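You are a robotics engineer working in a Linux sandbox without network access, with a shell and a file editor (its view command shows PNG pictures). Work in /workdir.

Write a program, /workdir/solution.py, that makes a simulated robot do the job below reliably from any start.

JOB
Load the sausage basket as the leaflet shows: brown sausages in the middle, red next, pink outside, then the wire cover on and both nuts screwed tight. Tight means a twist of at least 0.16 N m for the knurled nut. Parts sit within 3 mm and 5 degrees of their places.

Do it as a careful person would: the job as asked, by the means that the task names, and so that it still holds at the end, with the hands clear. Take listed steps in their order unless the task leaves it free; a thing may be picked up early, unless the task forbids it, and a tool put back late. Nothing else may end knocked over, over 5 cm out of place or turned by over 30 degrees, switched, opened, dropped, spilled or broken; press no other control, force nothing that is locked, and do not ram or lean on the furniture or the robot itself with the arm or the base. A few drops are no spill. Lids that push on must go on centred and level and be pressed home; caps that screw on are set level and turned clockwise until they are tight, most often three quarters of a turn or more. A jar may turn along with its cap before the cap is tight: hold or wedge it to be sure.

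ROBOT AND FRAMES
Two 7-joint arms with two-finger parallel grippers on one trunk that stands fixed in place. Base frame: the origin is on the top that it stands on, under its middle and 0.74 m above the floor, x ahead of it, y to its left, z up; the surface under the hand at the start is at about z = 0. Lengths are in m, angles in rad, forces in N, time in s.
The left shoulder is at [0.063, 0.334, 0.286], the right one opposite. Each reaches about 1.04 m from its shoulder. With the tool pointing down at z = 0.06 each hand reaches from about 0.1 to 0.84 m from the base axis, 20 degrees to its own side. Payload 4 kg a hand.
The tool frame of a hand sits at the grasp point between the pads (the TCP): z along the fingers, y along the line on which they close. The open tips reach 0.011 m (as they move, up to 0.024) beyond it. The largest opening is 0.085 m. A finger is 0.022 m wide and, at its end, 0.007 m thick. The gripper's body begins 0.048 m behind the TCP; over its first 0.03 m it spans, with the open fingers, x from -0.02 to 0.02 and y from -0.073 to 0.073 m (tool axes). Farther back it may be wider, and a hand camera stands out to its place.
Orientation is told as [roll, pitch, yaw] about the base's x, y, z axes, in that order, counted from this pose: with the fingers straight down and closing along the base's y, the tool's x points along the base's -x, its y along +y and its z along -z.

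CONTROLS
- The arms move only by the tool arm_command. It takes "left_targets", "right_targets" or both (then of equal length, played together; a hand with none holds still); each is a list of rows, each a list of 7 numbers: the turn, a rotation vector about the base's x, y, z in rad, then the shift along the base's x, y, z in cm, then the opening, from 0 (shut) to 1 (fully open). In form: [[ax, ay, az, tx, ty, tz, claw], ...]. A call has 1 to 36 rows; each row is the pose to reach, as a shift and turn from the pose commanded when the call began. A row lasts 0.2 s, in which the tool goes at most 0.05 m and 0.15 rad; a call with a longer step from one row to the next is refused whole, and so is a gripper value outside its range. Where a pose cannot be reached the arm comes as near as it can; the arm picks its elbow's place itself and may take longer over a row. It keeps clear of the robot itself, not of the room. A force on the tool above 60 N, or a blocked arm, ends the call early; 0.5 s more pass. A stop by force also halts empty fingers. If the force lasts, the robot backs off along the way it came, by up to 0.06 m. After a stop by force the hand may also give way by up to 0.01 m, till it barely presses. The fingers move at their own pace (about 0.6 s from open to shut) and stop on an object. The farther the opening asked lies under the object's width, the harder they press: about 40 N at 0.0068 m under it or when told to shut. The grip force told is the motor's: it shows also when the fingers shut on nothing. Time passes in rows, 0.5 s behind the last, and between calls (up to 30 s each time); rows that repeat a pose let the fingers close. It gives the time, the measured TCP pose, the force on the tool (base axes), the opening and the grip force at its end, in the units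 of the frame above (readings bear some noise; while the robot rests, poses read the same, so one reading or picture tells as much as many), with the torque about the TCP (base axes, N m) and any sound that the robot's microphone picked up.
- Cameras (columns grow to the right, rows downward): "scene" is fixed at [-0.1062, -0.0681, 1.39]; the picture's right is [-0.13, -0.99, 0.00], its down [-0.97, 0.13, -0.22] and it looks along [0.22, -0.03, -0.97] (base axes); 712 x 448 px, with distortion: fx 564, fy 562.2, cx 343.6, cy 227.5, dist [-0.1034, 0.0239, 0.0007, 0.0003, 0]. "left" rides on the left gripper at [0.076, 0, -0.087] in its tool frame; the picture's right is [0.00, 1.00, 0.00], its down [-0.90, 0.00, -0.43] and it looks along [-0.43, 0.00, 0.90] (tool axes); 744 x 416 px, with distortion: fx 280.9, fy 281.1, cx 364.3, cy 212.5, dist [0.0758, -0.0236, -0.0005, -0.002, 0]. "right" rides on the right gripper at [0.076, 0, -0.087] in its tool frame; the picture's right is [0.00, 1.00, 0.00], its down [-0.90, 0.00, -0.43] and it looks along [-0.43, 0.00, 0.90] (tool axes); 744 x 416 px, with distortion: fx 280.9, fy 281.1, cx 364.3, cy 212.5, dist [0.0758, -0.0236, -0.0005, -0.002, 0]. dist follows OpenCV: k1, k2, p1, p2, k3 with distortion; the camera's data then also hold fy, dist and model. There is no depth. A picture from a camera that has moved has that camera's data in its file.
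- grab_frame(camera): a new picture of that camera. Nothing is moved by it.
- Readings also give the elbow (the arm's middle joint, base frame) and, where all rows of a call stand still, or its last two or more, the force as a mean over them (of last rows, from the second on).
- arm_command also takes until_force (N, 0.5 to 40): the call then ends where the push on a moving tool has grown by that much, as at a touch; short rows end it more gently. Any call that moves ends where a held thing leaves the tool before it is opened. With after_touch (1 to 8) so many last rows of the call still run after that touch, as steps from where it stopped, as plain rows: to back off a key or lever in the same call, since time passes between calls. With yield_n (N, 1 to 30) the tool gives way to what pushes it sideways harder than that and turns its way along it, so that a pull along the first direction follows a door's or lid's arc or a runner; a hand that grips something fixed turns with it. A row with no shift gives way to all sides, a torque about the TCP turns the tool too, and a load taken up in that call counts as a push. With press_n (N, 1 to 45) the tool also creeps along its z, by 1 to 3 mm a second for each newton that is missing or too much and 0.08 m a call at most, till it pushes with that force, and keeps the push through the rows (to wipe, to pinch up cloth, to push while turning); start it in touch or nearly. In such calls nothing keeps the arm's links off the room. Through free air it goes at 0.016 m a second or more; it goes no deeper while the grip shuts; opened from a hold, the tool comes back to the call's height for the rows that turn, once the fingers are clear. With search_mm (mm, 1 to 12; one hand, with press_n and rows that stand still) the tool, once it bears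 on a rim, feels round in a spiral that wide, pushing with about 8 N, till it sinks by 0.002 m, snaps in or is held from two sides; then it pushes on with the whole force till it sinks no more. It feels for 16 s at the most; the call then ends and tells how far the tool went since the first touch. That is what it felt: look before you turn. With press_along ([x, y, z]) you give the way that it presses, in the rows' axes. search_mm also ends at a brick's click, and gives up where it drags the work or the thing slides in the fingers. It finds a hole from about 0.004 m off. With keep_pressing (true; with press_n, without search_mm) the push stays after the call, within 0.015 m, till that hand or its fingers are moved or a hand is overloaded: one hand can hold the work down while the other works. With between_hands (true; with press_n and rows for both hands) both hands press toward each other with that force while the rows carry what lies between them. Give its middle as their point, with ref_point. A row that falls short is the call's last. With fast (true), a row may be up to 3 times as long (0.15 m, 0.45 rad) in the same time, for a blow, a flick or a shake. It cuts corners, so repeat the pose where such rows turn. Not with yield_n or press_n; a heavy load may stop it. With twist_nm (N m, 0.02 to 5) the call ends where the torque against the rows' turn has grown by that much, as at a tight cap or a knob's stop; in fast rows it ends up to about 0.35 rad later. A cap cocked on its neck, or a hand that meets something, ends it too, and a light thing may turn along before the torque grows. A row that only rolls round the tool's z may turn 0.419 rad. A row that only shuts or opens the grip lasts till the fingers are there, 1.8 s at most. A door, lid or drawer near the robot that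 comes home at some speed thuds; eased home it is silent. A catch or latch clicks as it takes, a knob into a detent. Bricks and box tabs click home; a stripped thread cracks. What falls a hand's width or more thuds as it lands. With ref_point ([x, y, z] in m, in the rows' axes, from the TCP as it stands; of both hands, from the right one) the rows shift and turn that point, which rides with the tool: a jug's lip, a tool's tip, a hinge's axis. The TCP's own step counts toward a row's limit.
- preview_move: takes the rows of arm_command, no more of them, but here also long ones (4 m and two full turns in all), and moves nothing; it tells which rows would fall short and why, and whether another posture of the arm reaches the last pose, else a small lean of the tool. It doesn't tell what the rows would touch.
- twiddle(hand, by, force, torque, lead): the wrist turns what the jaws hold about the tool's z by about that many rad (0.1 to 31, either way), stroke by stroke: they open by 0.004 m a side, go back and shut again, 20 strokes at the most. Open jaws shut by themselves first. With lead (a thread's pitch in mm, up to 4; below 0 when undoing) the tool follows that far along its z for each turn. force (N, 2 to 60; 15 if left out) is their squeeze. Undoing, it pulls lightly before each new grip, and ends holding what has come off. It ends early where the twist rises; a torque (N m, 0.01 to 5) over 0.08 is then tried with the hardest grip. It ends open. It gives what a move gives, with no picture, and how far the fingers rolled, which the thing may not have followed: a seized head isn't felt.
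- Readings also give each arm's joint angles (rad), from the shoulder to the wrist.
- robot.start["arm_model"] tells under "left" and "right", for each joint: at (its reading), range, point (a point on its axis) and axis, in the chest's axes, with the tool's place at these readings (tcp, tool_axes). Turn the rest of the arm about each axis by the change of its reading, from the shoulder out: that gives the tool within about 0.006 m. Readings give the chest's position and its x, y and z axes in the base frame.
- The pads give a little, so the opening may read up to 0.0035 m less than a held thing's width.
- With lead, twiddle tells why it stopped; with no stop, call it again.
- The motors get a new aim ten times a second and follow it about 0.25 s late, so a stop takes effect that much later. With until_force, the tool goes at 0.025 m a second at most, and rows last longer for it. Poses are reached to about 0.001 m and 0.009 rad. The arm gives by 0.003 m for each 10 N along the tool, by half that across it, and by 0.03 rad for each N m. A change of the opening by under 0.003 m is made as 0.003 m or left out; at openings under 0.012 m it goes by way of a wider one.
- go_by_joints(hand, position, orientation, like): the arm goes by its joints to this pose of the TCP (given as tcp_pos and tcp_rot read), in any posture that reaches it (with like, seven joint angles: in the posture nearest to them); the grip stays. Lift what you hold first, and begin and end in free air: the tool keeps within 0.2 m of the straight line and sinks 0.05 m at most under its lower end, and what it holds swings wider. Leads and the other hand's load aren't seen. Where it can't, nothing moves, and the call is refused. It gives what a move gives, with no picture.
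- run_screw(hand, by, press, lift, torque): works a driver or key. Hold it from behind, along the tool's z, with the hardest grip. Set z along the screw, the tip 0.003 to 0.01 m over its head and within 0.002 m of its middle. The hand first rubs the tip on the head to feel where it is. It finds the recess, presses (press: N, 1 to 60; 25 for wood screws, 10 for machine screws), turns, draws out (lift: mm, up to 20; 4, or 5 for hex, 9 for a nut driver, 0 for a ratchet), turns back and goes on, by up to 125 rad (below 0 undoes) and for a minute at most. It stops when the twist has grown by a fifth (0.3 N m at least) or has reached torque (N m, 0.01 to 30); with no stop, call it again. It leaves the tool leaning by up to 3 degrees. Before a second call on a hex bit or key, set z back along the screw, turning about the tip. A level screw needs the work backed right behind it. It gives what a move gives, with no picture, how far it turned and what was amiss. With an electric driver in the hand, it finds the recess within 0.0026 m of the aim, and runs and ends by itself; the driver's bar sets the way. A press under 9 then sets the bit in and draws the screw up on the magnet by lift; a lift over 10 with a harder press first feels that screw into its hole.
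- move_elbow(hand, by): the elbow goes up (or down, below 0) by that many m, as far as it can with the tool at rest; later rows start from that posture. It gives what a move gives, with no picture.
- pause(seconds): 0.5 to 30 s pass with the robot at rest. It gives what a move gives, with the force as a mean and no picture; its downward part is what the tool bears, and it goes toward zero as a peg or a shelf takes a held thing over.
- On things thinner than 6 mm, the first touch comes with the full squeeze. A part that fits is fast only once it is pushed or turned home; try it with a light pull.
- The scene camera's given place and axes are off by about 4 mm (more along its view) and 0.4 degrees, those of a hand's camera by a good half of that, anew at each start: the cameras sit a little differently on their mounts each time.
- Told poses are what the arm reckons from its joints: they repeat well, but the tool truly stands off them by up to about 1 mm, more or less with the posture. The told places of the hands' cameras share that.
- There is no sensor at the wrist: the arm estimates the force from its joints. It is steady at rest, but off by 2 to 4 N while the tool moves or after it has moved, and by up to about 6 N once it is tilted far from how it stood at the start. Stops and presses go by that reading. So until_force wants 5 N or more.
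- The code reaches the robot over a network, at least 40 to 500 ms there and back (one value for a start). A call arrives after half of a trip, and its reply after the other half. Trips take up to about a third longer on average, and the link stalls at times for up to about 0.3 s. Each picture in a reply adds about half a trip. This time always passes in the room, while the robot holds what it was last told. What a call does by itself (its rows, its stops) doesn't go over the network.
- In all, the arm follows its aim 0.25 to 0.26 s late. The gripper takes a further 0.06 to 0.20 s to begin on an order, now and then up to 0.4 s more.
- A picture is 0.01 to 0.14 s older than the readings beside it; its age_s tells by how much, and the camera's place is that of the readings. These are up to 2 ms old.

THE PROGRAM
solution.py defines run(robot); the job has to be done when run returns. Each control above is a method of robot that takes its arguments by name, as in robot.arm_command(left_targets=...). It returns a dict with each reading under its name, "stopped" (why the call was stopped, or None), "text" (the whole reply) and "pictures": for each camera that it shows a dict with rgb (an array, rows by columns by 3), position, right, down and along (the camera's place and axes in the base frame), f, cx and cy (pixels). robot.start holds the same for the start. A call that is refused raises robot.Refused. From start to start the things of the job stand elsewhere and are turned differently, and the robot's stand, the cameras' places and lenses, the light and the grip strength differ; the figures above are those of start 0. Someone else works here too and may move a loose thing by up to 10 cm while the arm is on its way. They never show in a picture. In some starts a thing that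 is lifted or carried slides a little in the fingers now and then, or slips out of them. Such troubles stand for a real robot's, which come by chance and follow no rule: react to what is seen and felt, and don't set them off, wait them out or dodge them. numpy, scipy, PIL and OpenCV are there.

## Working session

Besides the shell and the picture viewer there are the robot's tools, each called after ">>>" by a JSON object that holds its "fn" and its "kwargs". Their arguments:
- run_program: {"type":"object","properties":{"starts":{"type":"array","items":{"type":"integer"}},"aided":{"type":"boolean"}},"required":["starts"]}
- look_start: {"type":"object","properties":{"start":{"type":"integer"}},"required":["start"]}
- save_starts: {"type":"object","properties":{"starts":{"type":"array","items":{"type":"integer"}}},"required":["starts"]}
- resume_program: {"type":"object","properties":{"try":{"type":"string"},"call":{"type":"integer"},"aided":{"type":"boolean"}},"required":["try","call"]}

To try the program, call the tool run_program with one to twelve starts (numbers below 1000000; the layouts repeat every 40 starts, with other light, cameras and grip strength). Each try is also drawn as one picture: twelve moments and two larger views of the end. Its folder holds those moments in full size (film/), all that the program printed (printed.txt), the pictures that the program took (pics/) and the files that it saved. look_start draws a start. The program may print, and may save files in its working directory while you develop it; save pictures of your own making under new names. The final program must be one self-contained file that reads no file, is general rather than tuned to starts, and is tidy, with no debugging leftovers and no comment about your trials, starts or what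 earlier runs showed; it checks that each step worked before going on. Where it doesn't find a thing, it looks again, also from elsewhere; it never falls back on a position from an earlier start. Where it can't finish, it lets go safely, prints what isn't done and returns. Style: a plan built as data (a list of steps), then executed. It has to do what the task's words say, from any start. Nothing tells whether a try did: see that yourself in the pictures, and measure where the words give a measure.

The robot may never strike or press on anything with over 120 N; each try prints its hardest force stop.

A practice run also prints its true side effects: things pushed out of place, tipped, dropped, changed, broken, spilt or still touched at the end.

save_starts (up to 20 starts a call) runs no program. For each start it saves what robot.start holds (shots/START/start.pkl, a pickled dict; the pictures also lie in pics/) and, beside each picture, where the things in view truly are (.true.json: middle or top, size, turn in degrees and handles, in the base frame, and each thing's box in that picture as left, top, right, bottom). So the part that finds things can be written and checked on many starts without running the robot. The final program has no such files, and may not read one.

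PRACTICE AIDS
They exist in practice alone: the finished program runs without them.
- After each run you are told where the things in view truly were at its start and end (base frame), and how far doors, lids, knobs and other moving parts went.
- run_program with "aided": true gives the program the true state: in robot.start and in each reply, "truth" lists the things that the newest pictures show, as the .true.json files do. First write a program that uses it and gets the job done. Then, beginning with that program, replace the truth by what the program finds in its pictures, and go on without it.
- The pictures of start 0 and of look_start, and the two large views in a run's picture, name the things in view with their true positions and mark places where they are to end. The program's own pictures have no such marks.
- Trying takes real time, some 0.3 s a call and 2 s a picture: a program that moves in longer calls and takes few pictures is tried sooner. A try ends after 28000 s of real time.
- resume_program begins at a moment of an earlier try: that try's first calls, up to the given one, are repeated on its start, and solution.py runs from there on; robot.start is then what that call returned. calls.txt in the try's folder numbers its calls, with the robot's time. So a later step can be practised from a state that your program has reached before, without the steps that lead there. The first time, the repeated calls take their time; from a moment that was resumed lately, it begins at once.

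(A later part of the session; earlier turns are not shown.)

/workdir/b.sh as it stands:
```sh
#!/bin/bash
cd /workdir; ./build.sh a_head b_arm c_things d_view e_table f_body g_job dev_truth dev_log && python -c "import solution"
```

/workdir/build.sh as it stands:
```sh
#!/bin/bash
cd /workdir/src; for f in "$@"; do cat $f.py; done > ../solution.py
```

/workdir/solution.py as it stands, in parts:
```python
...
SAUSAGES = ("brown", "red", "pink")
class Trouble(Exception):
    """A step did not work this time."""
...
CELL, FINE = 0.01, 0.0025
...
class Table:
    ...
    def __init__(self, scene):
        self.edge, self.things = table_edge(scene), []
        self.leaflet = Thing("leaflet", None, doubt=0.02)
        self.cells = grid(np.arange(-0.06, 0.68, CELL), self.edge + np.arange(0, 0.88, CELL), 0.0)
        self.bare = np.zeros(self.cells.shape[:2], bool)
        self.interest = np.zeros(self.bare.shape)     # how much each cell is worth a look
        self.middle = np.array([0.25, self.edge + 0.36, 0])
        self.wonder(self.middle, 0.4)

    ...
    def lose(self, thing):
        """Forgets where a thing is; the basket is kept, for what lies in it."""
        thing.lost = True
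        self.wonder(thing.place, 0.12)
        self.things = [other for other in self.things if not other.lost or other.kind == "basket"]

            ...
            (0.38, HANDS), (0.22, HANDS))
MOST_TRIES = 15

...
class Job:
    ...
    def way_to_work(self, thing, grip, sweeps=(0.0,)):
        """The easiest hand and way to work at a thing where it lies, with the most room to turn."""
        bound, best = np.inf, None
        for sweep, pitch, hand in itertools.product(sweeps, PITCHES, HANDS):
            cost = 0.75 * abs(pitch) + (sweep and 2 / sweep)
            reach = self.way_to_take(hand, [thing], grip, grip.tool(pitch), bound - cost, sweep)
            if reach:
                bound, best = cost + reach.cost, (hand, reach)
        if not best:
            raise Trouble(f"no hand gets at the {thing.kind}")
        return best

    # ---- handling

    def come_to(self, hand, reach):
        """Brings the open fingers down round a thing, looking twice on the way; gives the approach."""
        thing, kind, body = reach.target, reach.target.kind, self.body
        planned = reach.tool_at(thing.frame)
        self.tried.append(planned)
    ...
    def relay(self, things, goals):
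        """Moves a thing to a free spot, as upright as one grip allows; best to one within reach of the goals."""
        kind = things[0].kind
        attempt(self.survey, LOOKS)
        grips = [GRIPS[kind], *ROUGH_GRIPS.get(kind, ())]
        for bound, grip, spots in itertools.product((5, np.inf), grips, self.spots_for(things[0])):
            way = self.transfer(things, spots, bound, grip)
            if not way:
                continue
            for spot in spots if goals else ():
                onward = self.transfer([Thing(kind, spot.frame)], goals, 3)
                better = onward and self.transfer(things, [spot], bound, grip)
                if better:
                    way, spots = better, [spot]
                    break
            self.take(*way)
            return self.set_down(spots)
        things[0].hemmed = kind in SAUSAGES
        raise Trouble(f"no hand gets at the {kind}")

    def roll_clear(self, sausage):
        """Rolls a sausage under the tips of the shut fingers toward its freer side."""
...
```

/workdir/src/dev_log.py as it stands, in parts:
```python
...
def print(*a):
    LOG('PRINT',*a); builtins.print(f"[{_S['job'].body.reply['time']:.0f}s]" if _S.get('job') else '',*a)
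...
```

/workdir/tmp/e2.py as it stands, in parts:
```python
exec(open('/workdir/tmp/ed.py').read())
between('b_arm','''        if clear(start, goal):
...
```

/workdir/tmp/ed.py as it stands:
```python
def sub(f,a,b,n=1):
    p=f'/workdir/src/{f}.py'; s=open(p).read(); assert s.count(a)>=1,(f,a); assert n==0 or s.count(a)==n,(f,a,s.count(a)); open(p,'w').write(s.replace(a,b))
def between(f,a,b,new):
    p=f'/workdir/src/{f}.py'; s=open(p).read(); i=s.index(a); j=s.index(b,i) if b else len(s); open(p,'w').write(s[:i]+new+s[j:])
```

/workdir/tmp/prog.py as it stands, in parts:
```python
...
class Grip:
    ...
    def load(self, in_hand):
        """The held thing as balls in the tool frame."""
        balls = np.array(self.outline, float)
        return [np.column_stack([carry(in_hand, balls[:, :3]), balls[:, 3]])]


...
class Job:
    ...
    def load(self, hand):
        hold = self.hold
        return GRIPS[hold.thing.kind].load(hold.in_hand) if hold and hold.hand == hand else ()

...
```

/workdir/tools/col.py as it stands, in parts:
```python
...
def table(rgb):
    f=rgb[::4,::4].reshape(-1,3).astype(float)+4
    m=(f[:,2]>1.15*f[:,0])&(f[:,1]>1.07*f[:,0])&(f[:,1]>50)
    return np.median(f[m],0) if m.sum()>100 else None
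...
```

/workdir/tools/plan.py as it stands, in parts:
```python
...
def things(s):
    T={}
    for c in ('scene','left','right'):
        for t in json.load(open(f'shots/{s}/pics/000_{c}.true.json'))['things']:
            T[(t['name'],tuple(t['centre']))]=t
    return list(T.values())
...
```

```bash
cd /workdir; export OMP_NUM_THREADS=1; cat tmp/calls.py; python tmp/calls.py 039_start129 31 51 | cut -c1-220 | head -90
```

```text
import pickle,sys,numpy as np
np.set_printoptions(precision=4,suppress=True,linewidth=220)
R=pickle.load(open(f'/workdir/runs/{sys.argv[1]}/rec.pkl','rb')); a,b=int(sys.argv[2]),int(sys.argv[3]); n=0
for i,(name,k,rep) in enumerate(R[1:],1):
    if name=='grab_frame': n+=1
    if not a<=n<b: continue
    if isinstance(rep,str): print(i,name,'REFUSED',rep[:150]); continue
    if name=='grab_frame': print(i,'look',n); continue
    h=k.get('hand') or ('left' if 'left_targets' in k else 'right' if 'right_targets' in k else h)
    rows=k.get(h+'_targets'); s=f"{len(rows)}x{np.array(rows[-1])}" if rows else ''
    print(i,name[:7],h[0],s,{x:y for x,y in k.items() if x in('until_force','twist_nm')} or '',f"t{rep['time']:.1f}",np.array(rep[h+'_tcp_pos']),'F',np.array(rep[h+'_ft_force']).round(0),'o',rep[h+'_opening'],'STOP '+rep['stopped'][-60:] if rep['stopped'] else '')
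145 look 31
146 arm_com r 2x[ 0.     -0.      0.0011 -0.0062 -0.0112 -0.0012  0.4   ]  t327.7 [ 0.51   -0.0401  0.0552] F [-1. -1.  1.] o 0.0336 
147 arm_com r 10x[ 0.   0.   0.   0.   0.  -2.8  0.4] {'until_force': 8} t330.3 [ 0.5096 -0.0402  0.0266] F [-1. -1.  3.] o 0.0336 
148 arm_com r 1x[0.     0.     0.     0.     0.     0.     0.2294]  t331.4 [ 0.5096 -0.0402  0.0268] F [-1. -1.  3.] o 0.022 
149 arm_com r 4x[0.     0.     0.     0.     0.     2.8    0.2294]  t332.8 [ 0.5095 -0.0401  0.0551] F [ 0. -0. -1.] o 0.022 
150 arm_com r 5x[ 0.      0.      0.     -3.2495 -0.2544  6.7547  0.2294]  t334.4 [ 0.4773 -0.0427  0.1223] F [-1. -0.  0.] o 0.022 
151 go_by_j r   t336.1 [ 0.4362 -0.1344  0.1551] F [-2. -0. -1.] o 0.022 
152 go_by_j r   t337.8 [ 0.4045 -0.2586  0.1413] F [-2. -0.  3.] o 0.0196 STOP ng left the tool; the commanded pose is now the measured one
153 arm_com r 1x[0.  0.  0.  0.  0.  0.  0.4]  t339.0 [ 0.4055 -0.257   0.1416] F [-1.  0.  2.] o 0.0336 
154 go_by_j r   t342.4 [ 0.252  -0.1763  0.2824] F [-0. -2.  4.] o 0.0336 
155 look 32
156 go_by_j r   t346.4 [ 0.277  -0.2326  0.2324] F [-1. -0. -1.] o 0.0336 
157 go_by_j r   t348.6 [ 0.3528 -0.2807  0.2091] F [-2.  0.  0.] o 0.0336 
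158 look 33
159 go_by_j r   t355.3 [ 0.4104 -0.3058  0.1815] F [ 0. -0. -1.] o 0.0336 
160 go_by_j r   t359.9 [ 0.4724 -0.3472  0.1813] F [-0. -0.  0.] o 0.0336 
161 go_by_j r   t364.5 [ 0.5266 -0.4152  0.2088] F [-0. -1.  3.] o 0.0336 
162 go_by_j r   t367.8 [ 0.4704 -0.3742  0.1227] F [ 0. -1.  2.] o 0.0336 
163 look 34
164 arm_com r 5x[-0.0001  0.     -0.0263  0.5552  3.1551 -6.749   0.4   ]  t370.1 [ 0.4755 -0.3429  0.055 ] F [ 0. -2.  1.] o 0.0336 
165 look 35
166 arm_com r 2x[-0.0008  0.0002 -0.0042  0.0046 -0.0707  0.038   0.4   ]  t371.5 [ 0.4763 -0.3436  0.0564] F [-1. -1.  0.] o 0.0336 
167 arm_com r 10x[ 0.   0.   0.   0.   0.  -2.8  0.4] {'until_force': 8} t374.1 [ 0.4764 -0.3436  0.029 ] F [-1. -3.  6.] o 0.0336 
168 arm_com r 1x[0.     0.     0.     0.     0.     0.     0.2294]  t375.3 [ 0.4761 -0.3435  0.0281] F [-1. -2.  4.] o 0.0228 
169 arm_com r 4x[0.     0.     0.     0.     0.     2.8    0.2294]  t376.7 [ 0.4762 -0.3439  0.0561] F [ 0. -1. -0.] o 0.0228 
170 arm_com r 5x[ 0.      0.      0.     -0.8607 -3.1395  6.7567  0.2294]  t378.0 [ 0.4671 -0.3757  0.1237] F [-0.  0.  1.] o 0.0196 STOP ng left the tool; the commanded pose is now the measured one
171 arm_com r 1x[0.  0.  0.  0.  0.  0.  0.4]  t379.0 [ 0.4673 -0.3757  0.1236] F [0. 0. 1.] o 0.0336 
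172 go_by_j r   t384.4 [ 0.2922 -0.3534  0.2905] F [-1.  1.  1.] o 0.0336 
173 look 36
174 go_by_j r   t389.5 [ 0.3235 -0.3211  0.2498] F [-0. -0.  1.] o 0.0336 
175 go_by_j r   t392.7 [ 0.3678 -0.2608  0.2104] F [ 1. -1.  1.] o 0.0336 
176 look 37
177 go_by_j r   t398.8 [ 0.3905 -0.2075  0.1614] F [-2. -1.  3.] o 0.0336 
178 go_by_j r   t402.9 [ 0.4874 -0.253   0.1689] F [-2.  1. -0.] o 0.0336 
179 go_by_j r   t406.0 [ 0.4568 -0.3587  0.13  ] F [-1.  0.  4.] o 0.0336 
180 look 38
181 arm_com r 5x[-0.0003  0.     -0.0018  2.3966  0.9023 -7.0826  0.4   ]  t408.2 [ 0.4803 -0.3493  0.0595] F [-2.  0.  1.] o 0.0336 
182 look 39
183 arm_com r 2x[-0.0002  0.      0.0003 -0.0327  0.0246  0.0087  0.4   ]  t409.7 [ 0.4801 -0.3494  0.0592] F [-2. -0.  1.] o 0.0336 
184 arm_com r 10x[ 0.   0.   0.   0.   0.  -2.8  0.4] {'until_force': 8} t412.3 [ 0.4799 -0.3493  0.033 ] F [-2. -0.  4.] o 0.0336 
185 arm_com r 1x[0.     0.     0.     0.     0.     0.2575 0.4   ]  t413.1 [ 0.4801 -0.3485  0.0337] F [-2. -0. -0.] o 0.0336 
186 arm_com r 1x[0.     0.     0.     0.     0.     0.     0.2294]  t414.0 [ 0.4805 -0.349   0.0342] F [-1. -0.  1.] o 0.0224 
187 arm_com r 4x[0.     0.     0.     0.     0.     2.5425 0.2294]  t415.4 [ 0.4808 -0.3494  0.0596] F [1. 0. 1.] o 0.0224 
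188 arm_com r 5x[ 0.      0.      0.     -2.282  -0.9177  7.0852  0.2294]  t416.7 [ 0.4571 -0.3586  0.1304] F [-1. -1.  1.] o 0.0196 STOP ng left the tool; the commanded pose is now the measured one
189 arm_com r 1x[0.  0.  0.  0.  0.  0.  0.4]  t417.7 [ 0.4571 -0.3588  0.1303] F [-1.  1.  1.] o 0.0336 
190 go_by_j r   t420.8 [ 0.3805 -0.2645  0.228 ] F [ 1. -2.  3.] o 0.0336 
191 go_by_j r   t422.9 [ 0.2866 -0.3029  0.295 ] F [-0.  0.  1.] o 0.0336 
192 look 40
193 go_by_j r   t429.8 [ 0.0912 -0.4899  0.324 ] F [ 1. -0.  0.] o 0.0336 
194 go_by_j r   t432.8 [-0.0708 -0.3275  0.3207] F [-1. -2.  0.] o 0.0336 
195 look 41
196 look 42
197 go_by_j r   t440.3 [ 0.014  -0.4427  0.4432] F [-3.  0.  1.] o 0.0336 
198 go_by_j r   t442.4 [ 0.1576 -0.3569  0.5469] F [-2. -1.  1.] o 0.0336 
199 go_by_j r   t444.1 [ 0.1418 -0.286   0.573 ] F [-2. -1.  1.] o 0.0336 
200 go_by_j l   t446.9 [0.5227 0.2048 0.4456] F [0. 1. 0.] o 0.0336 
201 go_by_j l   t449.9 [ 0.3929 -0.2345  0.2175] F [ 0. -0. -0.] o 0.0336 
202 look 43
203 go_by_j l   t453.1 [ 0.2621 -0.2676  0.246 ] F [-0.  0. -1.] o 0.0336 
204 look 44
205 go_by_j l   t457.8 [0.4901 0.1544 0.4594] F [0. 0. 0.] o 0.0336 
206 go_by_j l   t460.6 [0.2705 0.4442 0.5325] F [ 2.  0. -0.] o 0.0336 
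207 go_by_j r   t464.3 [ 0.3975 -0.3399  0.4211] F [ 1. -2.  2.] o 0.0336 
208 go_by_j r   t468.0 [ 0.4534 -0.4169  0.1269] F [-1. -0.  1.] o 0.0336 
209 look 45
210 arm_com r 5x[ 0.     -0.     -0.0007  0.7947  2.1555 -7.1466  0.4   ]  t470.2 [ 0.4608 -0.3952  0.0561] F [-0. -1.  2.] o 0.0336 
211 look 46
212 arm_com r 2x[ 0.0796 -0.0352  0.0009 -0.098  -0.2254  0.4007  0.4   ]  t471.7 [ 0.4607 -0.3977  0.0604] F [0. 0. 1.] o 0.0336 
213 arm_com r 10x[ 0.   0.   0.   0.   0.  -2.8  0.4] {'until_force': 8} t474.3 [ 0.4605 -0.3973  0.0323] F [-1. -2.  2.] o 0.0336 
214 arm_com r 1x[0.     0.     0.     0.     0.     0.     0.2294]  t475.3 [ 0.4605 -0.3973  0.0322] F [-1. -2.  2.] o 0.022 
215 arm_com r 4x[0.     0.     0.     0.     0.     2.8    0.2294]  t476.6 [ 0.4605 -0.3974  0.0605] F [-2. -1.  0.] o 0.0192 STOP ng left the tool; the commanded pose is now the measured one
216 arm_com r 1x[0.  0.  0.  0.  0.  0.  0.4]  t477.6 [ 0.4605 -0.3974  0.0604] F [-2. -1. -0.] o 0.0344 
217 arm_com r 3x[0.0004 0.0008 0.0004 0.     0.     2.49   0.4   ]  t478.7 [ 0.4603 -0.3976  0.0852] F [-0. -1. -0.] o 0.0344 
218 arm_com r 3x[ 0.      0.     -0.     -0.6696 -1.4685  3.96    0.4   ]  t479.9 [ 0.4532 -0.4125  0.1248] F [-0. -1.  2.] o 0.0344 
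219 go_by_j r   t485.4 [ 0.3176 -0.3949  0.2894] F [-1. -3.  0.] o 0.0344 
220 look 47
221 go_by_j r   t489.6 [ 0.1988 -0.3172  0.2308] F [-1. -1.  1.] o 0.0344 
222 look 48
223 go_by_j r   t495.4 [ 0.3417 -0.3398  0.2184] F [-2.  0.  1.] o 0.0344 
224 go_by_j r   t499.8 [ 0.4763 -0.3564  0.1309] F [-0.  0.  0.] o 0.0344 
225 look 49
226 arm_com r 5x[ 0.0003 -0.0001  0.0007 -0.5423 -1.0702 -7.3954  0.4   ]  t501.9 [ 0.4704 -0.3667  0.0566] F [-3. -1.  2.] o 0.0344 
227 look 50
228 arm_com r 2x[-0.0622  0.0322  0.0008  0.028   0.1248  0.476   0.4   ]  t503.6 [ 0.4715 -0.366   0.0614] F [-4.  0. -1.] o 0.0344 
229 arm_com r 10x[ 0.   0.   0.   0.   0.  -2.8  0.4] {'until_force': 8} t506.1 [ 0.4711 -0.3662  0.0331] F [-1.  1.  2.] o 0.0344 
230 arm_com r 1x[0.     0.     0.     0.     0.     0.     0.2294]  t507.3 [ 0.4713 -0.3662  0.0334] F [-1.  1.  2.] o 0.022 
231 arm_com r 4x[0.     0.     0.     0.     0.     2.8    0.2294]  t508.7 [ 0.4711 -0.3659  0.062 ] F [-2. -1. -1.] o 0.022 
232 arm_com r 5x[0.     0.     0.     0.7521 1.4513 7.3197 0.2294]  t510.2 [ 0.4781 -0.3511  0.1352] F [-1. -1.  1.] o 0.022 
233 go_by_j r   t514.1 [ 0.4103 -0.3667  0.1767] F [-1.  1. -1.] o 0.022 
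234 go_by_j r   t518.8 [ 0.3664 -0.3676  0.1567] F [-0.  0.  1.] o 0.022 
```

```bash
cd /workdir; export OMP_NUM_THREADS=1; cat > tmp/slips.py <<'E'
import pickle,glob,numpy as np,collections
rows=[]
for d in sorted(glob.glob('/workdir/runs/03[3-9]_*')):
    try: R=pickle.load(open(d+'/rec.pkl','rb'))
    except Exception: continue
    cur=None; out=[]
    for name,k,rep in R[1:]:
        if isinstance(rep,str) or name=='grab_frame': continue
        h=k.get('hand') or ('left' if 'left_targets' in k else 'right')
        t=k.get(h+'_targets')
        if t and len(t)==1 and abs(t[0][6]-0.2294)<1e-3 and not cur and rep[h+'_opening']>0.021:
            cur=[h,rep[h+'_grip_force'],rep[h+'_opening'],0]
        elif cur and rep['stopped'] and 'left the tool' in rep['stopped']: cur[3]=1; out.append(cur); cur=None
        elif cur and t and t[0][6]>0.3: out.append(cur); cur=None
    rows+=out
    if any(o[3] for o in out): print(d[14:],' '.join(f"{o[0][0]}{o[1]:.0f}{'X' if o[3] else ''}" for o in out))
a=np.array([r[1:] for r in rows],float)
for lo,hi in((0,6),(6,7),(7,9),(9,12),(12,40)):
    m=(a[:,0]>=lo)&(a[:,0]<hi); print(lo,hi,m.sum(),a[m,2].sum())
E
python tmp/slips.py
```

```text
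035_start54 r7X r8 r8 r12X r13 l15 l9 l8
035_start55 r11 r11X l12 l15 r18 l10 r11
036_start50 l5 l6 r6 l6X l6 l5 l4
036_start57 r9 r9 r16X r16 l16 r12 l9
036_start62 l6 r5 r7X l8 r9 l6 l6
036_start66 r7 l8 l10 r10X r10X l13X r10 r7 l7
037_start113 l7 l6X l7 r11 l11 l6 l7
039_start118 l10 r10 r13X r17 l14 l9 l10
039_start119 l7X l9 l7 l10 l10 l7 l7
039_start121 l6 l6 l6 r7X r7 l5 l6
039_start129 l6 r7 l12 l9 l6 r6X r7X r9X r7X r6
039_start151 l8X r8 l8 r13 l17 r9 r10 l10
0 6 29 2.0
6 7 42 3.0
7 9 85 6.0
9 12 84 4.0
12 40 52 3.0
```

```bash
cd /workdir; export OMP_NUM_THREADS=1; cat > tmp/e4.py <<'E'
exec(open('/workdir/tmp/ed.py').read())
sub('e_table','np.arange(-0.06, 0.68, CELL)','np.arange(-0.06, 0.645, CELL)')
sub('g_job','MOST_TRIES = 15','MOST_TRIES = 20')
sub('g_job','''        if not best:
            raise Trouble(f"no hand gets at the {thing.kind}")
        return best
''','''        if not best:
            raise self.out_of_reach(thing)
        return best

    def out_of_reach(self, thing):
        """A loose thing that no hand gets at may be a false sighting, so it is sought anew."""
        if not thing.turned:
            self.table.lose(thing)
        return Trouble(f"no hand gets at the {thing.kind}")
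''')
sub('g_job','''        things[0].hemmed = kind in SAUSAGES
        raise Trouble(f"no hand gets at the {kind}")
''','''        if kind not in SAUSAGES:
            raise self.out_of_reach(things[0])
        self.roll_clear(things[0])
''')
E
python tmp/e4.py; ./b.sh; awk 'length>120' solution.py; sed -n 158,195p src/b_arm.py
```

```text
KIND={'beef sausage':'brown','chorizo sausage':'red','pork sausage':'pink','knurled nut':'nut','wire cover':'cover','sausage basket':'basket'}
    open('log.txt','a').write(' '.join(str(round(float(x),4) if isinstance(x,(float,np.floating)) else x) for x in a)+'\n')
            st=dict(r.pause(seconds=0.5)); fr=[r.grab_frame(camera=c) for c in ('left','right','scene')]; st['pictures']={c:p for f in fr for c,p in f['pictures'].items()}; st['truth']=fr[2].get('truth',[]); r.start=st
        s.r=r; s.start=r.start; s.Refused=r.Refused; _S['truth']=r.start.get('truth',[]); _S['rec'].append(('start',None,{k:v for k,v in r.start.items()}))
    return f"{t.kind[:2]}{'*' if t.held else ''}{'' if u.kind==t.kind else '!='+u.kind}({e[0]:.1f},{e[1]:.1f},{e[2]:.1f}"+('' if t.kind=='nut' else f',{a:.1f}°')+')'
    near=[t for t in job.table.things if t.seen and (t.kind in('basket','cover') or norm(t.place-eye)<0.2 and norm((t.place-eye)[:2])<0.07) or t.held]
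    LOG(f"  look{_S['n']} {hand[0]} t{job.body.reply['time']:.0f} z{eye[2]:.2f} miss{job.table.missing()}",*([_err(t,truth) for t in near] if truth else [t.kind[:2] for t in near]))
        u=min(truth,key=lambda u:norm(u.place-job.hold.thing.place)); _S['ih']=carry(inverse(job.body.tool(hand)),u.place)*1000
_wrap(Job,'take',lambda j,r,hand,reach:LOG('take',hand,reach.target.kind,'open',j.body.opening(hand),'F',j.body.reply[hand+'_grip_force'],'cost',round(reach.cost,1),'pitch',round(-reach.tool[0,2],2)))
    B=j.table.basket; LOG('inspect',*[f"{t.kind[:2]}{carry(inverse(B.frame),t.place)*1000}" +'P'*int(t.placed) for t in j.table.riders() if t not in j.table.pinned()])
    m=_rh(view,looks,frame,blinds); d=inverse(frame)@m.frame; LOG('  held a',round(m.agreement,2),'s',round(m.share,2),d[:3,3]*1000,round(np.degrees(d[0,2]),1)); return m
_wrap(Job,'withdraw',before=lambda j,hand,grip:LOG('withdraw',[(round(t.turned/6.283,2),t.tight) for t in j.table.of('nut') if t.turned]))

    def route(self, start, goal, random):
        """Postures from start to goal with clear straight joint moves between them."""
        ends = self.travel_gap(np.array([start, goal]))

        def clear(a, b):
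            way = np.linspace(a, b, int(abs(b - a).max() / 0.03) + 2)
            least = np.minimum(ends[0] - 0.002 + 0.03 * norm(way - start), ends[1] - 0.002 + 0.03 * norm(way - goal))
            return bool((self.travel_gap(way) > np.minimum(least, 0.02)).all())

        def shortened(way):
            last = next(i for i in range(len(way) - 1, 0, -1) if i == 1 or clear(way[0], way[i]))
            return way[-1:] if last == len(way) - 1 else [way[last], *shortened(way[last:])]

        def length(way):
            return norm(np.diff(way, axis=0)).sum()

        if clear(start, goal):
            return [goal]
        outs, ins = [[start]], [[goal]]     # the clear ways from either end
        for spread in (0.15, 0.3) + (0.5, 0.8) * 6:
            firsts, lasts = (random.choice([way[-1] for way in ways], 400) for ways in (outs, ins))
            vias = firsts + (lasts - firsts) * random.random((400, 1)) + random.normal(0, spread, (400, 7))
            downward = self.arm.forward(vias)[4][:, 2, 2] < -0.55
            vias = vias[downward & (self.arm.slack(vias) > 0.1) & (self.travel_gap(vias) > 0.035)]
            for ways in (outs, ins):
                steps = norm(vias[:, None] - [way[-1] for way in ways])
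                longer = [ways[steps[i].argmin()] + [vias[i]] for i in np.argsort(steps.min(1))[:40]]
                ways += [way for way in longer if clear(*way[-2:])]
            pairs = sorted(itertools.product(outs, ins), key=lambda pair: norm(pair[0][-1] - pair[1][-1]))
            ways = [shortened(out + into[::-1]) for out, into in pairs[:40] if clear(out[-1], into[-1])]
            if ways:
                return min(ways, key=lambda way: length([start, *way]))
        raise Trouble("no clear way for the arm")


def other_hand(hand):
    return HANDS[1 - HANDS.index(hand)]
```

>>> {"fn": "run_program", "kwargs": {"starts": [156,143,200,201,202,203,204,205,206,207,208,209], "aided": true}}

```text
start 156: the program ran to its end; ended at 1087 s after 464 calls; force stops 0; side effects: none; picture: runs/040_start156/film.png
truly, at the start (base frame, m): sausage basket middle [0.211, -0.327, 0.026], turned -88.0 degrees; pork sausage middle [0.309, -0.029, 0.02], turned -12.0 degrees; chorizo sausage middle [0.044, -0.207, 0.012], turned 125.0 degrees; beef sausage middle [0.244, -0.069, 0.02], turned 6.0 degrees; beef sausage middle [0.263, -0.595, 0.02], turned 2.0 degrees; chorizo sausage middle [0.203, -0.592, 0.02], turned -3.0 degrees; wire cover middle [0.365, -0.32, 0.022], turned -90.0 degrees; knurled nut middle [0.405, -0.099, 0.008], turned -18.0 degrees; knurled nut middle [0.497, -0.524, 0.008], turned 169.0 degrees; courgette slice middle [0.356, 0.078, 0.022], turned -130.0 degrees; meat board middle [0.244, -0.069, 0.004], turned -84.0 degrees; corn wheel middle [0.28, 0.078, 0.023], turned 110.0 degrees; leaflet middle [0.545, -0.258, 0.133], turned -91.0 degrees; corn wheel middle [0.356, 0.153, 0.023], turned -170.0 degrees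; onion slice middle [0.204, 0.078, 0.02], turned -10.0 degrees; onion slice middle [0.28, 0.153, 0.02], turned 70.0 degrees
truly, at the end (base frame, m): sausage basket middle [0.211, -0.326, 0.026], turned -89.0 degrees; pork sausage middle [0.208, -0.232, 0.026], turned 91.0 degrees; chorizo sausage middle [0.209, -0.268, 0.026], turned 91.0 degrees; beef sausage middle [0.21, -0.307, 0.026], turned 91.0 degrees; beef sausage middle [0.211, -0.346, 0.026], turned -89.0 degrees; chorizo sausage middle [0.212, -0.384, 0.026], turned -89.0 degrees; pork sausage middle [0.213, -0.421, 0.026], turned -88.0 degrees; wire cover middle [0.21, -0.327, 0.061], turned -89.0 degrees; knurled nut middle [0.207, -0.199, 0.051], turned -69.0 degrees; knurled nut middle [0.214, -0.453, 0.051], turned -40.0 degrees
[399s] relay pink
[420s] set_down pink
[1087s] looks 63 cpu 99

start 143: the program ran to its end; ended at 1098 s after 474 calls; force stops 0; side effects: none; picture: runs/040_start143/film.png
truly, at the start (base frame, m): sausage basket middle [0.221, -0.265, 0.026], turned -96.0 degrees; pork sausage middle [0.427, 0.013, 0.012], turned -104.0 degrees; chorizo sausage middle [0.136, 0.086, 0.016], turned -14.0 degrees; beef sausage middle [0.217, -0.006, 0.02], turned 3.0 degrees; beef sausage middle [0.449, -0.449, 0.012], turned -113.0 degrees; chorizo sausage middle [0.294, -0.538, 0.02], turned 88.0 degrees; pork sausage middle [0.028, -0.488, 0.012], turned -170.0 degrees; wire cover middle [0.37, -0.253, 0.022], turned -91.0 degrees; knurled nut middle [0.403, -0.066, 0.008], turned 73.0 degrees; knurled nut middle [0.469, -0.55, 0.008], turned 147.0 degrees; meat board middle [0.285, -0.508, 0.004], turned -90.0 degrees; corn wheel middle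 [0.33, 0.128, 0.023], turned 110.0 degrees; courgette slice middle [0.406, 0.128, 0.022], turned -130.0 degrees; meat board middle [0.217, -0.006, 0.004], turned -87.0 degrees; onion slice middle [0.254, 0.128, 0.02], turned -10.0 degrees; leaflet middle [0.614, -0.27, 0.133], turned -90.0 degrees
truly, at the end (base frame, m): sausage basket middle [0.22, -0.265, 0.026], turned -96.0 degrees; pork sausage middle [0.23, -0.17, 0.026], turned 84.0 degrees; chorizo sausage middle [0.226, -0.208, 0.026], turned 85.0 degrees; beef sausage middle [0.221, -0.246, 0.026], turned 85.0 degrees; beef sausage middle [0.218, -0.284, 0.026], turned -96.0 degrees; chorizo sausage middle [0.215, -0.322, 0.026], turned 84.0 degrees; pork sausage middle [0.211, -0.359, 0.026], turned 85.0 degrees; wire cover middle [0.221, -0.265, 0.061], turned -96.0 degrees; knurled nut middle [0.233, -0.138, 0.051], turned 52.0 degrees; knurled nut middle [0.207, -0.391, 0.051], turned 36.0 degrees
[367s] relay pink
[373s] no clear way for the arm
[380s] relay pink
[422s] set_down pink
[1098s] looks 62 cpu 114

start 200: the program ran to its end; ended at 823 s after 379 calls; force stops 0; side effects: none; picture: runs/040_start200/film.png
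truly, at the start (base frame, m): sausage basket middle [0.245, -0.111, 0.026], turned -94.0 degrees; chorizo sausage middle [0.125, 0.166, 0.019], turned 85.0 degrees; beef sausage middle [0.229, 0.14, 0.02], turned 11.0 degrees; beef sausage middle [0.305, -0.39, 0.02], turned 1.0 degrees; chorizo sausage middle [0.245, -0.386, 0.02], turned -4.0 degrees; pork sausage middle [0.169, -0.361, 0.02], turned 177.0 degrees; wire cover middle [0.416, -0.137, 0.022], turned -82.0 degrees; knurled nut middle [0.391, 0.118, 0.008], turned 122.0 degrees; knurled nut middle [0.418, -0.34, 0.008], turned -72.0 degrees; meat board middle [0.245, -0.386, 0.004], turned -94.0 degrees; leaflet middle [0.607, -0.143, 0.133], turned -93.0 degrees
truly, at the end (base frame, m): sausage basket middle [0.245, -0.111, 0.026], turned -94.0 degrees; pork sausage middle [0.25, -0.017, 0.026], turned -94.0 degrees; chorizo sausage middle [0.248, -0.054, 0.026], turned 86.0 degrees; beef sausage middle [0.246, -0.092, 0.026], turned 87.0 degrees; beef sausage middle [0.243, -0.131, 0.026], turned -94.0 degrees; chorizo sausage middle [0.241, -0.169, 0.026], turned -94.0 degrees; pork sausage middle [0.239, -0.206, 0.026], turned 87.0 degrees; wire cover middle [0.245, -0.112, 0.061], turned -94.0 degrees; knurled nut middle [0.253, 0.015, 0.051], turned 67.0 degrees; knurled nut middle [0.237, -0.238, 0.051], turned -130.0 degrees
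[823s] looks 53 cpu 73

start 201: the program ran to its end; ended at 867 s after 352 calls; force stops 0; side effects: none; picture: runs/040_start201/film.png
truly, at the start (base frame, m): sausage basket middle [0.254, -0.169, 0.026], turned -90.0 degrees; pork sausage middle [0.421, 0.091, 0.012], turned 133.0 degrees; chorizo sausage middle [0.131, 0.159, 0.012], turned -35.0 degrees; beef sausage middle [0.216, 0.044, 0.02], turned 72.0 degrees; beef sausage middle [0.316, -0.417, 0.02], turned 1.0 degrees; chorizo sausage middle [0.256, -0.413, 0.02], turned -4.0 degrees; pork sausage middle [0.196, -0.409, 0.02], turned -9.0 degrees; wire cover middle [0.395, -0.187, 0.022], turned -89.0 degrees; knurled nut middle [0.44, -0.02, 0.008], turned -85.0 degrees; knurled nut middle [0.441, -0.434, 0.008], turned 85.0 degrees; leaflet middle [0.6, -0.126, 0.133], turned -88.0 degrees; meat board middle [0.246, 0.077, 0.004], turned -76.0 degrees; meat board middle [0.256, -0.413, 0.004], turned -94.0 degrees; courgette slice middle [0.406, 0.228, 0.022], turned -130.0 degrees; corn wheel middle [0.33, 0.228, 0.023], turned 110.0 degrees; onion slice middle [0.254, 0.228, 0.02], turned -10.0 degrees
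truly, at the end (base frame, m): sausage basket middle [0.254, -0.169, 0.026], turned -90.0 degrees; pork sausage middle [0.254, -0.074, 0.026], turned 90.0 degrees; chorizo sausage middle [0.254, -0.112, 0.026], turned 90.0 degrees; beef sausage middle [0.254, -0.149, 0.026], turned 90.0 degrees; beef sausage middle [0.254, -0.188, 0.026], turned -90.0 degrees; chorizo sausage middle [0.253, -0.227, 0.026], turned -90.0 degrees; pork sausage middle [0.254, -0.264, 0.026], turned -90.0 degrees; wire cover middle [0.254, -0.169, 0.061], turned -91.0 degrees; knurled nut middle [0.255, -0.042, 0.051], turned -88.0 degrees; knurled nut middle [0.253, -0.296, 0.051], turned 41.0 degrees
[867s] looks 54 cpu 64

start 202: the program ran to its end; ended at 845 s after 372 calls; force stops 0; side effects: none; picture: runs/040_start202/film.png
truly, at the start (base frame, m): sausage basket middle [0.225, -0.014, 0.026], turned -91.0 degrees; pork sausage middle [0.414, 0.245, 0.017], turned 86.0 degrees; chorizo sausage middle [0.198, 0.209, 0.018], turned 81.0 degrees; beef sausage middle [0.301, 0.244, 0.02], turned 0.0 degrees; beef sausage middle [0.305, -0.294, 0.02], turned 5.0 degrees; chorizo sausage middle [0.245, -0.294, 0.02], turned 0.0 degrees; pork sausage middle [0.022, -0.16, 0.012], turned 28.0 degrees; wire cover middle [0.365, -0.02, 0.022], turned -90.0 degrees; knurled nut middle [0.128, 0.155, 0.008], turned 21.0 degrees; knurled nut middle [0.254, -0.188, 0.008], turned -179.0 degrees; leaflet middle [0.541, -0.034, 0.133], turned -92.0 degrees; meat board middle [0.301, 0.244, 0.004], turned -90.0 degrees; meat board middle [0.245, -0.294, 0.004], turned -90.0 degrees; courgette slice middle [0.356, 0.378, 0.022], turned -130.0 degrees; corn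 wheel middle [0.28, 0.378, 0.023], turned 110.0 degrees; corn wheel middle [0.356, 0.453, 0.023], turned -170.0 degrees
truly, at the end (base frame, m): sausage basket middle [0.225, -0.014, 0.026], turned -91.0 degrees; pork sausage middle [0.226, 0.08, 0.026], turned 89.0 degrees; chorizo sausage middle [0.227, 0.042, 0.026], turned 89.0 degrees; beef sausage middle [0.223, 0.005, 0.026], turned -91.0 degrees; beef sausage middle [0.224, -0.033, 0.026], turned -91.0 degrees; chorizo sausage middle [0.224, -0.072, 0.026], turned -91.0 degrees; pork sausage middle [0.223, -0.11, 0.026], turned 89.0 degrees; wire cover middle [0.224, -0.014, 0.061], turned -91.0 degrees; knurled nut middle [0.226, 0.113, 0.051], turned -5.0 degrees; knurled nut middle [0.223, -0.141, 0.051], turned 145.0 degrees
[845s] looks 55 cpu 83

start 203: the program ran to its end; ended at 1039 s after 371 calls; force stops 0; side effects: none; picture: runs/040_start203/film.png
truly, at the start (base frame, m): sausage basket middle [0.27, -0.066, 0.026], turned -90.0 degrees; pork sausage middle [0.379, 0.172, 0.02], turned -38.0 degrees; chorizo sausage middle [0.089, 0.173, 0.012], turned 64.0 degrees; beef sausage middle [0.224, 0.156, 0.02], turned -162.0 degrees; beef sausage middle [0.309, -0.329, 0.02], turned -3.0 degrees; chorizo sausage middle [0.53, -0.353, 0.012], turned -77.0 degrees; pork sausage middle [0.19, -0.314, 0.02], turned -13.0 degrees; wire cover middle [0.422, -0.066, 0.022], turned -90.0 degrees; knurled nut middle [0.17, 0.014, 0.008], turned 37.0 degrees; knurled nut middle [0.48, -0.296, 0.008], turned -140.0 degrees; leaflet middle [0.587, -0.046, 0.133], turned -90.0 degrees; meat board middle [0.25, -0.322, 0.004], turned -98.0 degrees; meat board middle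 [0.302, 0.161, 0.004], turned -91.0 degrees; courgette slice middle [0.406, 0.328, 0.022], turned -130.0 degrees
truly, at the end (base frame, m): sausage basket middle [0.27, -0.066, 0.026], turned -90.0 degrees; pork sausage middle [0.27, 0.029, 0.026], turned -90.0 degrees; chorizo sausage middle [0.27, -0.008, 0.026], turned 90.0 degrees; beef sausage middle [0.269, -0.047, 0.026], turned -90.0 degrees; beef sausage middle [0.268, -0.085, 0.026], turned -90.0 degrees; chorizo sausage middle [0.269, -0.123, 0.026], turned -90.0 degrees; pork sausage middle [0.269, -0.161, 0.026], turned -90.0 degrees; wire cover middle [0.27, -0.066, 0.061], turned -90.0 degrees; knurled nut middle [0.269, -0.193, 0.051], turned 45.0 degrees; knurled nut middle [0.27, 0.061, 0.051], turned -112.0 degrees
[1038s] looks 54 cpu 87

start 204: the program ran to its end; ended at 1097 s after 445 calls; force stops 0; side effects: none; picture: runs/040_start204/film.png
truly, at the start (base frame, m): sausage basket middle [0.211, -0.408, 0.026], turned -95.0 degrees; pork sausage middle [0.288, -0.114, 0.016], turned -83.0 degrees; chorizo sausage middle [0.051, -0.156, 0.017], turned 60.0 degrees; beef sausage middle [0.163, -0.167, 0.02], turned 4.0 degrees; beef sausage middle [0.217, -0.656, 0.02], turned -1.0 degrees; chorizo sausage middle [0.158, -0.649, 0.02], turned -6.0 degrees; pork sausage middle [0.071, -0.662, 0.02], turned 6.0 degrees; wire cover middle [0.364, -0.45, 0.022], turned -89.0 degrees; knurled nut middle [0.408, -0.253, 0.008], turned -48.0 degrees; knurled nut middle [0.052, -0.406, 0.008], turned 168.0 degrees; meat board middle [0.158, -0.649, 0.004], turned -96.0 degrees; courgette slice middle [0.356, -0.022, 0.022], turned -130.0 degrees; leaflet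 middle [0.564, 0.255, 0.133], turned -90.0 degrees; corn wheel middle [0.356, 0.053, 0.023], turned -170.0 degrees; onion slice middle [0.356, 0.128, 0.02], turned 150.0 degrees; corn wheel middle [0.28, -0.022, 0.023], turned 110.0 degrees
truly, at the end (base frame, m): sausage basket middle [0.211, -0.408, 0.026], turned -95.0 degrees; pork sausage middle [0.203, -0.502, 0.026], turned -95.0 degrees; chorizo sausage middle [0.215, -0.35, 0.026], turned 85.0 degrees; beef sausage middle [0.208, -0.427, 0.026], turned -95.0 degrees; beef sausage middle [0.213, -0.39, 0.026], turned -95.0 degrees; chorizo sausage middle [0.206, -0.464, 0.026], turned -95.0 degrees; pork sausage middle [0.22, -0.314, 0.026], turned -95.0 degrees; wire cover middle [0.211, -0.407, 0.061], turned -95.0 degrees; knurled nut middle [0.221, -0.281, 0.051], turned -134.0 degrees; knurled nut middle [0.201, -0.535, 0.051], turned -69.0 degrees
[328s] relay pink
[351s] set_down pink
[1097s] looks 58 cpu 71

start 205: the program ran to its end; ended at 827 s after 367 calls; force stops 0; side effects: none; picture: runs/040_start205/film.png
truly, at the start (base frame, m): sausage basket middle [0.265, -0.067, 0.026], turned -96.0 degrees; pork sausage middle [0.44, 0.208, 0.012], turned -56.0 degrees; chorizo sausage middle [0.073, 0.219, 0.017], turned 63.0 degrees; beef sausage middle [0.182, 0.159, 0.02], turned 1.0 degrees; beef sausage middle [0.398, -0.322, 0.02], turned -176.0 degrees; chorizo sausage middle [0.301, -0.297, 0.02], turned 7.0 degrees; pork sausage middle [0.064, -0.181, 0.012], turned 98.0 degrees; wire cover middle [0.421, -0.082, 0.022], turned -90.0 degrees; knurled nut middle [0.352, 0.135, 0.008], turned 141.0 degrees; knurled nut middle [0.448, -0.26, 0.008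], turned -28.0 degrees; leaflet middle [0.604, -0.08, 0.133], turned -89.0 degrees; meat board middle [0.308, -0.318, 0.004], turned -94.0 degrees; courgette slice middle [0.406, 0.328, 0.022], turned -130.0 degrees; corn wheel middle [0.33, 0.328, 0.023], turned 110.0 degrees; corn wheel middle [0.406, 0.403, 0.023], turned -170.0 degrees
truly, at the end (base frame, m): sausage basket middle [0.265, -0.069, 0.026], turned -96.0 degrees; pork sausage middle [0.274, 0.026, 0.026], turned -95.0 degrees; chorizo sausage middle [0.27, -0.012, 0.026], turned 84.0 degrees; beef sausage middle [0.266, -0.05, 0.026], turned -96.0 degrees; beef sausage middle [0.263, -0.087, 0.026], turned 84.0 degrees; chorizo sausage middle [0.259, -0.126, 0.026], turned 84.0 degrees; pork sausage middle [0.256, -0.163, 0.026], turned 84.0 degrees; wire cover middle [0.265, -0.069, 0.061], turned -96.0 degrees; knurled nut middle [0.277, 0.058, 0.051], turned 93.0 degrees; knurled nut middle [0.253, -0.195, 0.051], turned -83.0 degrees
[827s] looks 54 cpu 85

start 206: the program ran to its end; ended at 972 s after 396 calls; force stops 0; side effects: none; picture: runs/040_start206/film.png
truly, at the start (base frame, m): sausage basket middle [0.266, -0.058, 0.026], turned -95.0 degrees; pork sausage middle [0.304, 0.201, 0.02], turned -8.0 degrees; chorizo sausage middle [0.158, 0.236, 0.02], turned -42.0 degrees; beef sausage middle [0.244, 0.204, 0.02], turned -3.0 degrees; beef sausage middle [0.348, -0.313, 0.02], turned 8.0 degrees; chorizo sausage middle [0.288, -0.316, 0.02], turned 3.0 degrees; pork sausage middle [0.098, -0.178, 0.012], turned -44.0 degrees; wire cover middle [0.43, -0.072, 0.022], turned -86.0 degrees; knurled nut middle [0.41, 0.157, 0.008], turned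 0.0 degrees; knurled nut middle [0.437, -0.368, 0.008], turned -122.0 degrees; leaflet middle [0.614, -0.044, 0.133], turned -91.0 degrees; courgette slice middle [0.406, 0.328, 0.022], turned -130.0 degrees; corn wheel middle [0.33, 0.328, 0.023], turned 110.0 degrees; meat board middle [0.244, 0.204, 0.004], turned -93.0 degrees; corn wheel middle [0.406, 0.403, 0.023], turned -170.0 degrees; onion slice middle [0.254, 0.328, 0.02], turned -10.0 degrees
truly, at the end (base frame, m): sausage basket middle [0.266, -0.058, 0.026], turned -95.0 degrees; pork sausage middle [0.274, 0.036, 0.026], turned -96.0 degrees; chorizo sausage middle [0.271, -0.002, 0.026], turned -95.0 degrees; beef sausage middle [0.266, -0.039, 0.026], turned -95.0 degrees; beef sausage middle [0.264, -0.076, 0.026], turned 85.0 degrees; chorizo sausage middle [0.26, -0.114, 0.026], turned -95.0 degrees; pork sausage middle [0.257, -0.152, 0.026], turned -95.0 degrees; wire cover middle [0.266, -0.058, 0.061], turned -95.0 degrees; knurled nut middle [0.278, 0.069, 0.051], turned -9.0 degrees; knurled nut middle [0.254, -0.184, 0.051], turned 113.0 degrees
[175s] stopped in row 4 (left hand): the held thing left the tool; the commanded pose is now the measured one
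[176s] the red is not in the fingers
[972s] looks 59 cpu 87

start 207: the program ran to its end; ended at 883 s after 400 calls; force stops 0; side effects: none; picture: runs/040_start207/film.png
truly, at the start (base frame, m): sausage basket middle [0.234, -0.08, 0.026], turned -91.0 degrees; pork sausage middle [0.387, 0.162, 0.02], turned -81.0 degrees; chorizo sausage middle [0.373, 0.26, 0.012], turned 99.0 degrees; beef sausage middle [0.266, 0.143, 0.02], turned 140.0 degrees; beef sausage middle [0.278, -0.325, 0.02], turned -2.0 degrees; chorizo sausage middle [0.429, -0.386, 0.012], turned -95.0 degrees; pork sausage middle [0.158, -0.311, 0.02], turned -12.0 degrees; wire cover middle [0.412, -0.069, 0.022], turned -89.0 degrees; knurled nut middle [0.383, -0.248, 0.008], turned -4.0 degrees; leaflet middle [0.606, 0.041, 0.133], turned -91.0 degrees; meat board middle [0.305, 0.161, 0.004], turned -88.0 degrees; courgette slice middle [0.406, 0.328, 0.022], turned -130.0 degrees; corn wheel middle [0.33, 0.328, 0.023], turned 110.0 degrees; meat board middle [0.218, -0.318, 0.004], turned -97.0 degrees; onion slice middle [0.254, 0.328, 0.02], turned -10.0 degrees; corn wheel middle [0.406, 0.403, 0.023], turned -170.0 degrees
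truly, at the end (base frame, m): sausage basket middle [0.234, -0.08, 0.026], turned -92.0 degrees; pork sausage middle [0.237, 0.014, 0.026], turned -92.0 degrees; chorizo sausage middle [0.236, -0.023, 0.026], turned 88.0 degrees; beef sausage middle [0.234, -0.062, 0.026], turned -91.0 degrees; beef sausage middle [0.234, -0.1, 0.026], turned 88.0 degrees; chorizo sausage middle [0.232, -0.138, 0.026], turned -92.0 degrees; pork sausage middle [0.232, -0.175, 0.026], turned -92.0 degrees; wire cover middle [0.234, -0.08, 0.061], turned -92.0 degrees; knurled nut middle [0.238, 0.047, 0.051], turned -159.0 degrees; knurled nut middle [0.231, -0.207, 0.051], turned -30.0 degrees
[205s] stopped (right hand): the held thing left the tool; the commanded pose is now the measured one
[207s] the red is not in the fingers
[439s] stopped in row 4 (right hand): the held thing left the tool; the commanded pose is now the measured one
[440s] the nut is not in the fingers
[883s] looks 62 cpu 102

start 208: the program ran to its end; ended at 1128 s after 449 calls; force stops 0; side effects: none; picture: runs/040_start208/film.png
truly, at the start (base frame, m): sausage basket middle [0.198, -0.27, 0.026], turned -92.0 degrees; pork sausage middle [0.283, -0.05, 0.02], turned 177.0 degrees; chorizo sausage middle [0.167, 0.011, 0.02], turned 17.0 degrees; beef sausage middle [0.235, -0.032, 0.02], turned 0.0 degrees; beef sausage middle [0.292, -0.543, 0.02], turned 6.0 degrees; chorizo sausage middle [0.232, -0.544, 0.02], turned 1.0 degrees; wire cover middle [0.395, -0.193, 0.022], turned -90.0 degrees; knurled nut middle [0.369, 0.024, 0.008], turned 2.0 degrees; knurled nut middle [0.394, -0.417, 0.008], turned 156.0 degrees; leaflet middle [0.562, -0.296, 0.133],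 turned -89.0 degrees; meat board middle [0.232, -0.544, 0.004], turned -89.0 degrees; courgette slice middle [0.356, 0.128, 0.022], turned -130.0 degrees; meat board middle [0.235, -0.032, 0.004], turned -90.0 degrees; corn wheel middle [0.28, 0.128, 0.023], turned 110.0 degrees; corn wheel middle [0.356, 0.203, 0.023], turned -170.0 degrees
truly, at the end (base frame, m): sausage basket middle [0.198, -0.27, 0.026], turned -92.0 degrees; pork sausage middle [0.201, -0.176, 0.026], turned -92.0 degrees; chorizo sausage middle [0.2, -0.212, 0.026], turned 88.0 degrees; beef sausage middle [0.197, -0.288, 0.026], turned 88.0 degrees; beef sausage middle [0.199, -0.251, 0.026], turned -92.0 degrees; chorizo sausage middle [0.195, -0.327, 0.026], turned -92.0 degrees; pork sausage middle [0.194, -0.365, 0.026], turned -92.0 degrees; wire cover middle [0.198, -0.271, 0.061], turned -92.0 degrees; knurled nut middle [0.202, -0.143, 0.051], turned -41.0 degrees; knurled nut middle [0.193, -0.397, 0.051], turned 112.0 degrees
[346s] relay pink
[377s] set_down pink
[1128s] looks 59 cpu 73

start 209: the program ran to its end; ended at 1132 s after 496 calls; force stops 0; side effects: none; picture: runs/040_start209/film.png
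truly, at the start (base frame, m): sausage basket middle [0.246, -0.272, 0.026], turned -77.0 degrees; pork sausage middle [0.531, -0.039, 0.012], turned -86.0 degrees; chorizo sausage middle [0.183, -0.061, 0.017], turned 108.0 degrees; beef sausage middle [0.291, -0.007, 0.02], turned 4.0 degrees; beef sausage middle [0.436, -0.508, 0.012], turned -148.0 degrees; chorizo sausage middle [0.286, -0.522, 0.02], turned 3.0 degrees; pork sausage middle [0.226, -0.525, 0.02], turned -2.0 degrees; wire cover middle [0.413, -0.273, 0.022], turned -87.0 degrees; knurled nut middle [0.111, 0.012, 0.008], turned -164.0 degrees; leaflet middle [0.596, -0.285, 0.133], turned -90.0 degrees; meat board middle [0.286, -0.522, 0.004], turned -87.0 degrees; courgette slice middle [0.406, 0.128, 0.022], turned -130.0 degrees; meat board middle [0.291, -0.007, 0.004], turned -86.0 degrees; corn wheel middle [0.33, 0.128, 0.023], turned 110.0 degrees; corn wheel middle [0.406, 0.203, 0.023], turned -170.0 degrees; onion slice middle [0.33, 0.203, 0.02], turned 70.0 degrees
truly, at the end (base frame, m): sausage basket middle [0.246, -0.272, 0.026], turned -78.0 degrees; pork sausage middle [0.226, -0.18, 0.026], turned 103.0 degrees; chorizo sausage middle [0.259, -0.328, 0.026], turned 103.0 degrees; beef sausage middle [0.241, -0.253, 0.026], turned -78.0 degrees; beef sausage middle [0.251, -0.291, 0.026], turned 103.0 degrees; chorizo sausage middle [0.233, -0.217, 0.026], turned -78.0 degrees; pork sausage middle [0.267, -0.364, 0.026], turned -78.0 degrees; wire cover middle [0.246, -0.273, 0.061], turned -78.0 degrees; knurled nut middle [0.219, -0.148, 0.051], turned -138.0 degrees; knurled nut middle [0.274, -0.396, 0.051], turned 18.0 degrees
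[124s] stopped (left hand): the held thing left the tool; the commanded pose is now the measured one
[125s] the brown is not in the fingers
[205s] stopped in row 5 (right hand): the held thing left the tool; the commanded pose is now the measured one
[206s] the brown is not in the fingers
[330s] stopped in row 4 (left hand): the held thing left the tool; the commanded pose is now the measured one
[331s] the red is not in the fingers
[357s] stopped in row 4 (left hand): the held thing left the tool; the commanded pose is now the measured one
[358s] the red is not in the fingers
[594s] stopped in row 4 (left hand): the held thing left the tool; the commanded pose is now the measured one
[595s] the cover is not in the fingers
[1132s] looks 84 cpu 162
```

```bash
cd /workdir; export OMP_NUM_THREADS=1; python tools/endstate.py runs/040* 2>&1 | cut -c1-220; cat tools/endstate.py; ./build.sh a_head b_arm c_things d_view e_table f_body g_job; wc -l solution.py; awk 'length>120' solution.py; grep -n "LOG\|DEBUG\|truth\|open(" solution.py
```

```text
runs/040_start143 OK  9 max 1.0 mm 1 deg
runs/040_start156 OK  9 max 1.4 mm 1 deg
runs/040_start200 OK  9 max 1.3 mm 1 deg
runs/040_start201 OK  9 max 1.1 mm 1 deg
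runs/040_start202 OK  9 max 2.2 mm 0 deg beef-[-0.  -2.2  0. ]
runs/040_start203 OK  9 max 1.9 mm 0 deg
runs/040_start204 OK  9 max 1.7 mm 0 deg
runs/040_start205 OK  9 max 0.9 mm 1 deg
runs/040_start206 OK  9 max 1.8 mm 1 deg
runs/040_start207 OK  9 max 1.1 mm 1 deg
runs/040_start208 OK  9 max 1.0 mm 0 deg
runs/040_start209 OK  9 max 1.0 mm 1 deg
"""offsets of the parts from their seats: from an aided run's last truth, or from pasted text on stdin"""
import sys,re,pickle,numpy as np
SEAT={'beef':(0.019,0.026),'chorizo':(0.057,0.026),'pork':(0.095,0.026),'wire':(0,0.061),'knurled':(0.127,0.0515)}
def report(name,T):
    B=[t for t in T if t[0]=='sausage'][0]; P=[t for t in T if t[0] in SEAT]; best=None
    for yaw in B[2]+np.linspace(-.5,.5,11):
        a=np.radians(yaw); R=np.array([[np.cos(a),np.sin(a)],[-np.sin(a),np.cos(a)]]); out=[]
        for k,c,y in P:
            p=R@(np.array(c[:2])-B[1][:2]); e=np.array([abs(p[0])-SEAT[k][0],p[1],c[2]-SEAT[k][1]])*1000
            out.append((k[:4]+'+-'[int(p[0]<0)],np.linalg.norm(e),0 if k=='knurled' else abs((y-B[2]+90)%180-90),e))
        s=sum(o[1]**2 for o in out if o[0][0] in'kw')+1e-3*abs(yaw-B[2])
        if best is None or s<best[0]: best=(s,out)
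    out=best[1]; ok=len({o[0] for o in out})==9 and all(o[1]<3 and o[2]<5 for o in out)
    print(name,'OK ' if ok else 'BAD',len(out),f'max {max(o[1] for o in out):.1f} mm {max(o[2] for o in out):.0f} deg',*[f'{o[0]}{o[3].round(1)}' for o in out if o[1]>2])
if len(sys.argv)>1:
    for run in sys.argv[1:]:
        R=pickle.load(open(f'{run}/rec.pkl','rb')); T=[r['truth'] for n,k,r in R if n=='grab_frame'][-1]
        try: report(run,[(t['name'].split()[0],t['centre'],t['yaw']) for t in T])
        except Exception as e: print(run,'??',e)
else:
    for line in sys.stdin:
        if ':' not in line: continue
        name,rest=line.split(':',1); T=[]
        for part in rest.split(';'):
            w=part.split(); T.append(({k[0]:k for k in [*SEAT,'sausage']}[w[0][0]],[float(x)/1000 for x in w[1:4]],float(w[4]) if len(w)>4 else 0))
        report(name,T)
1818 solution.py
```

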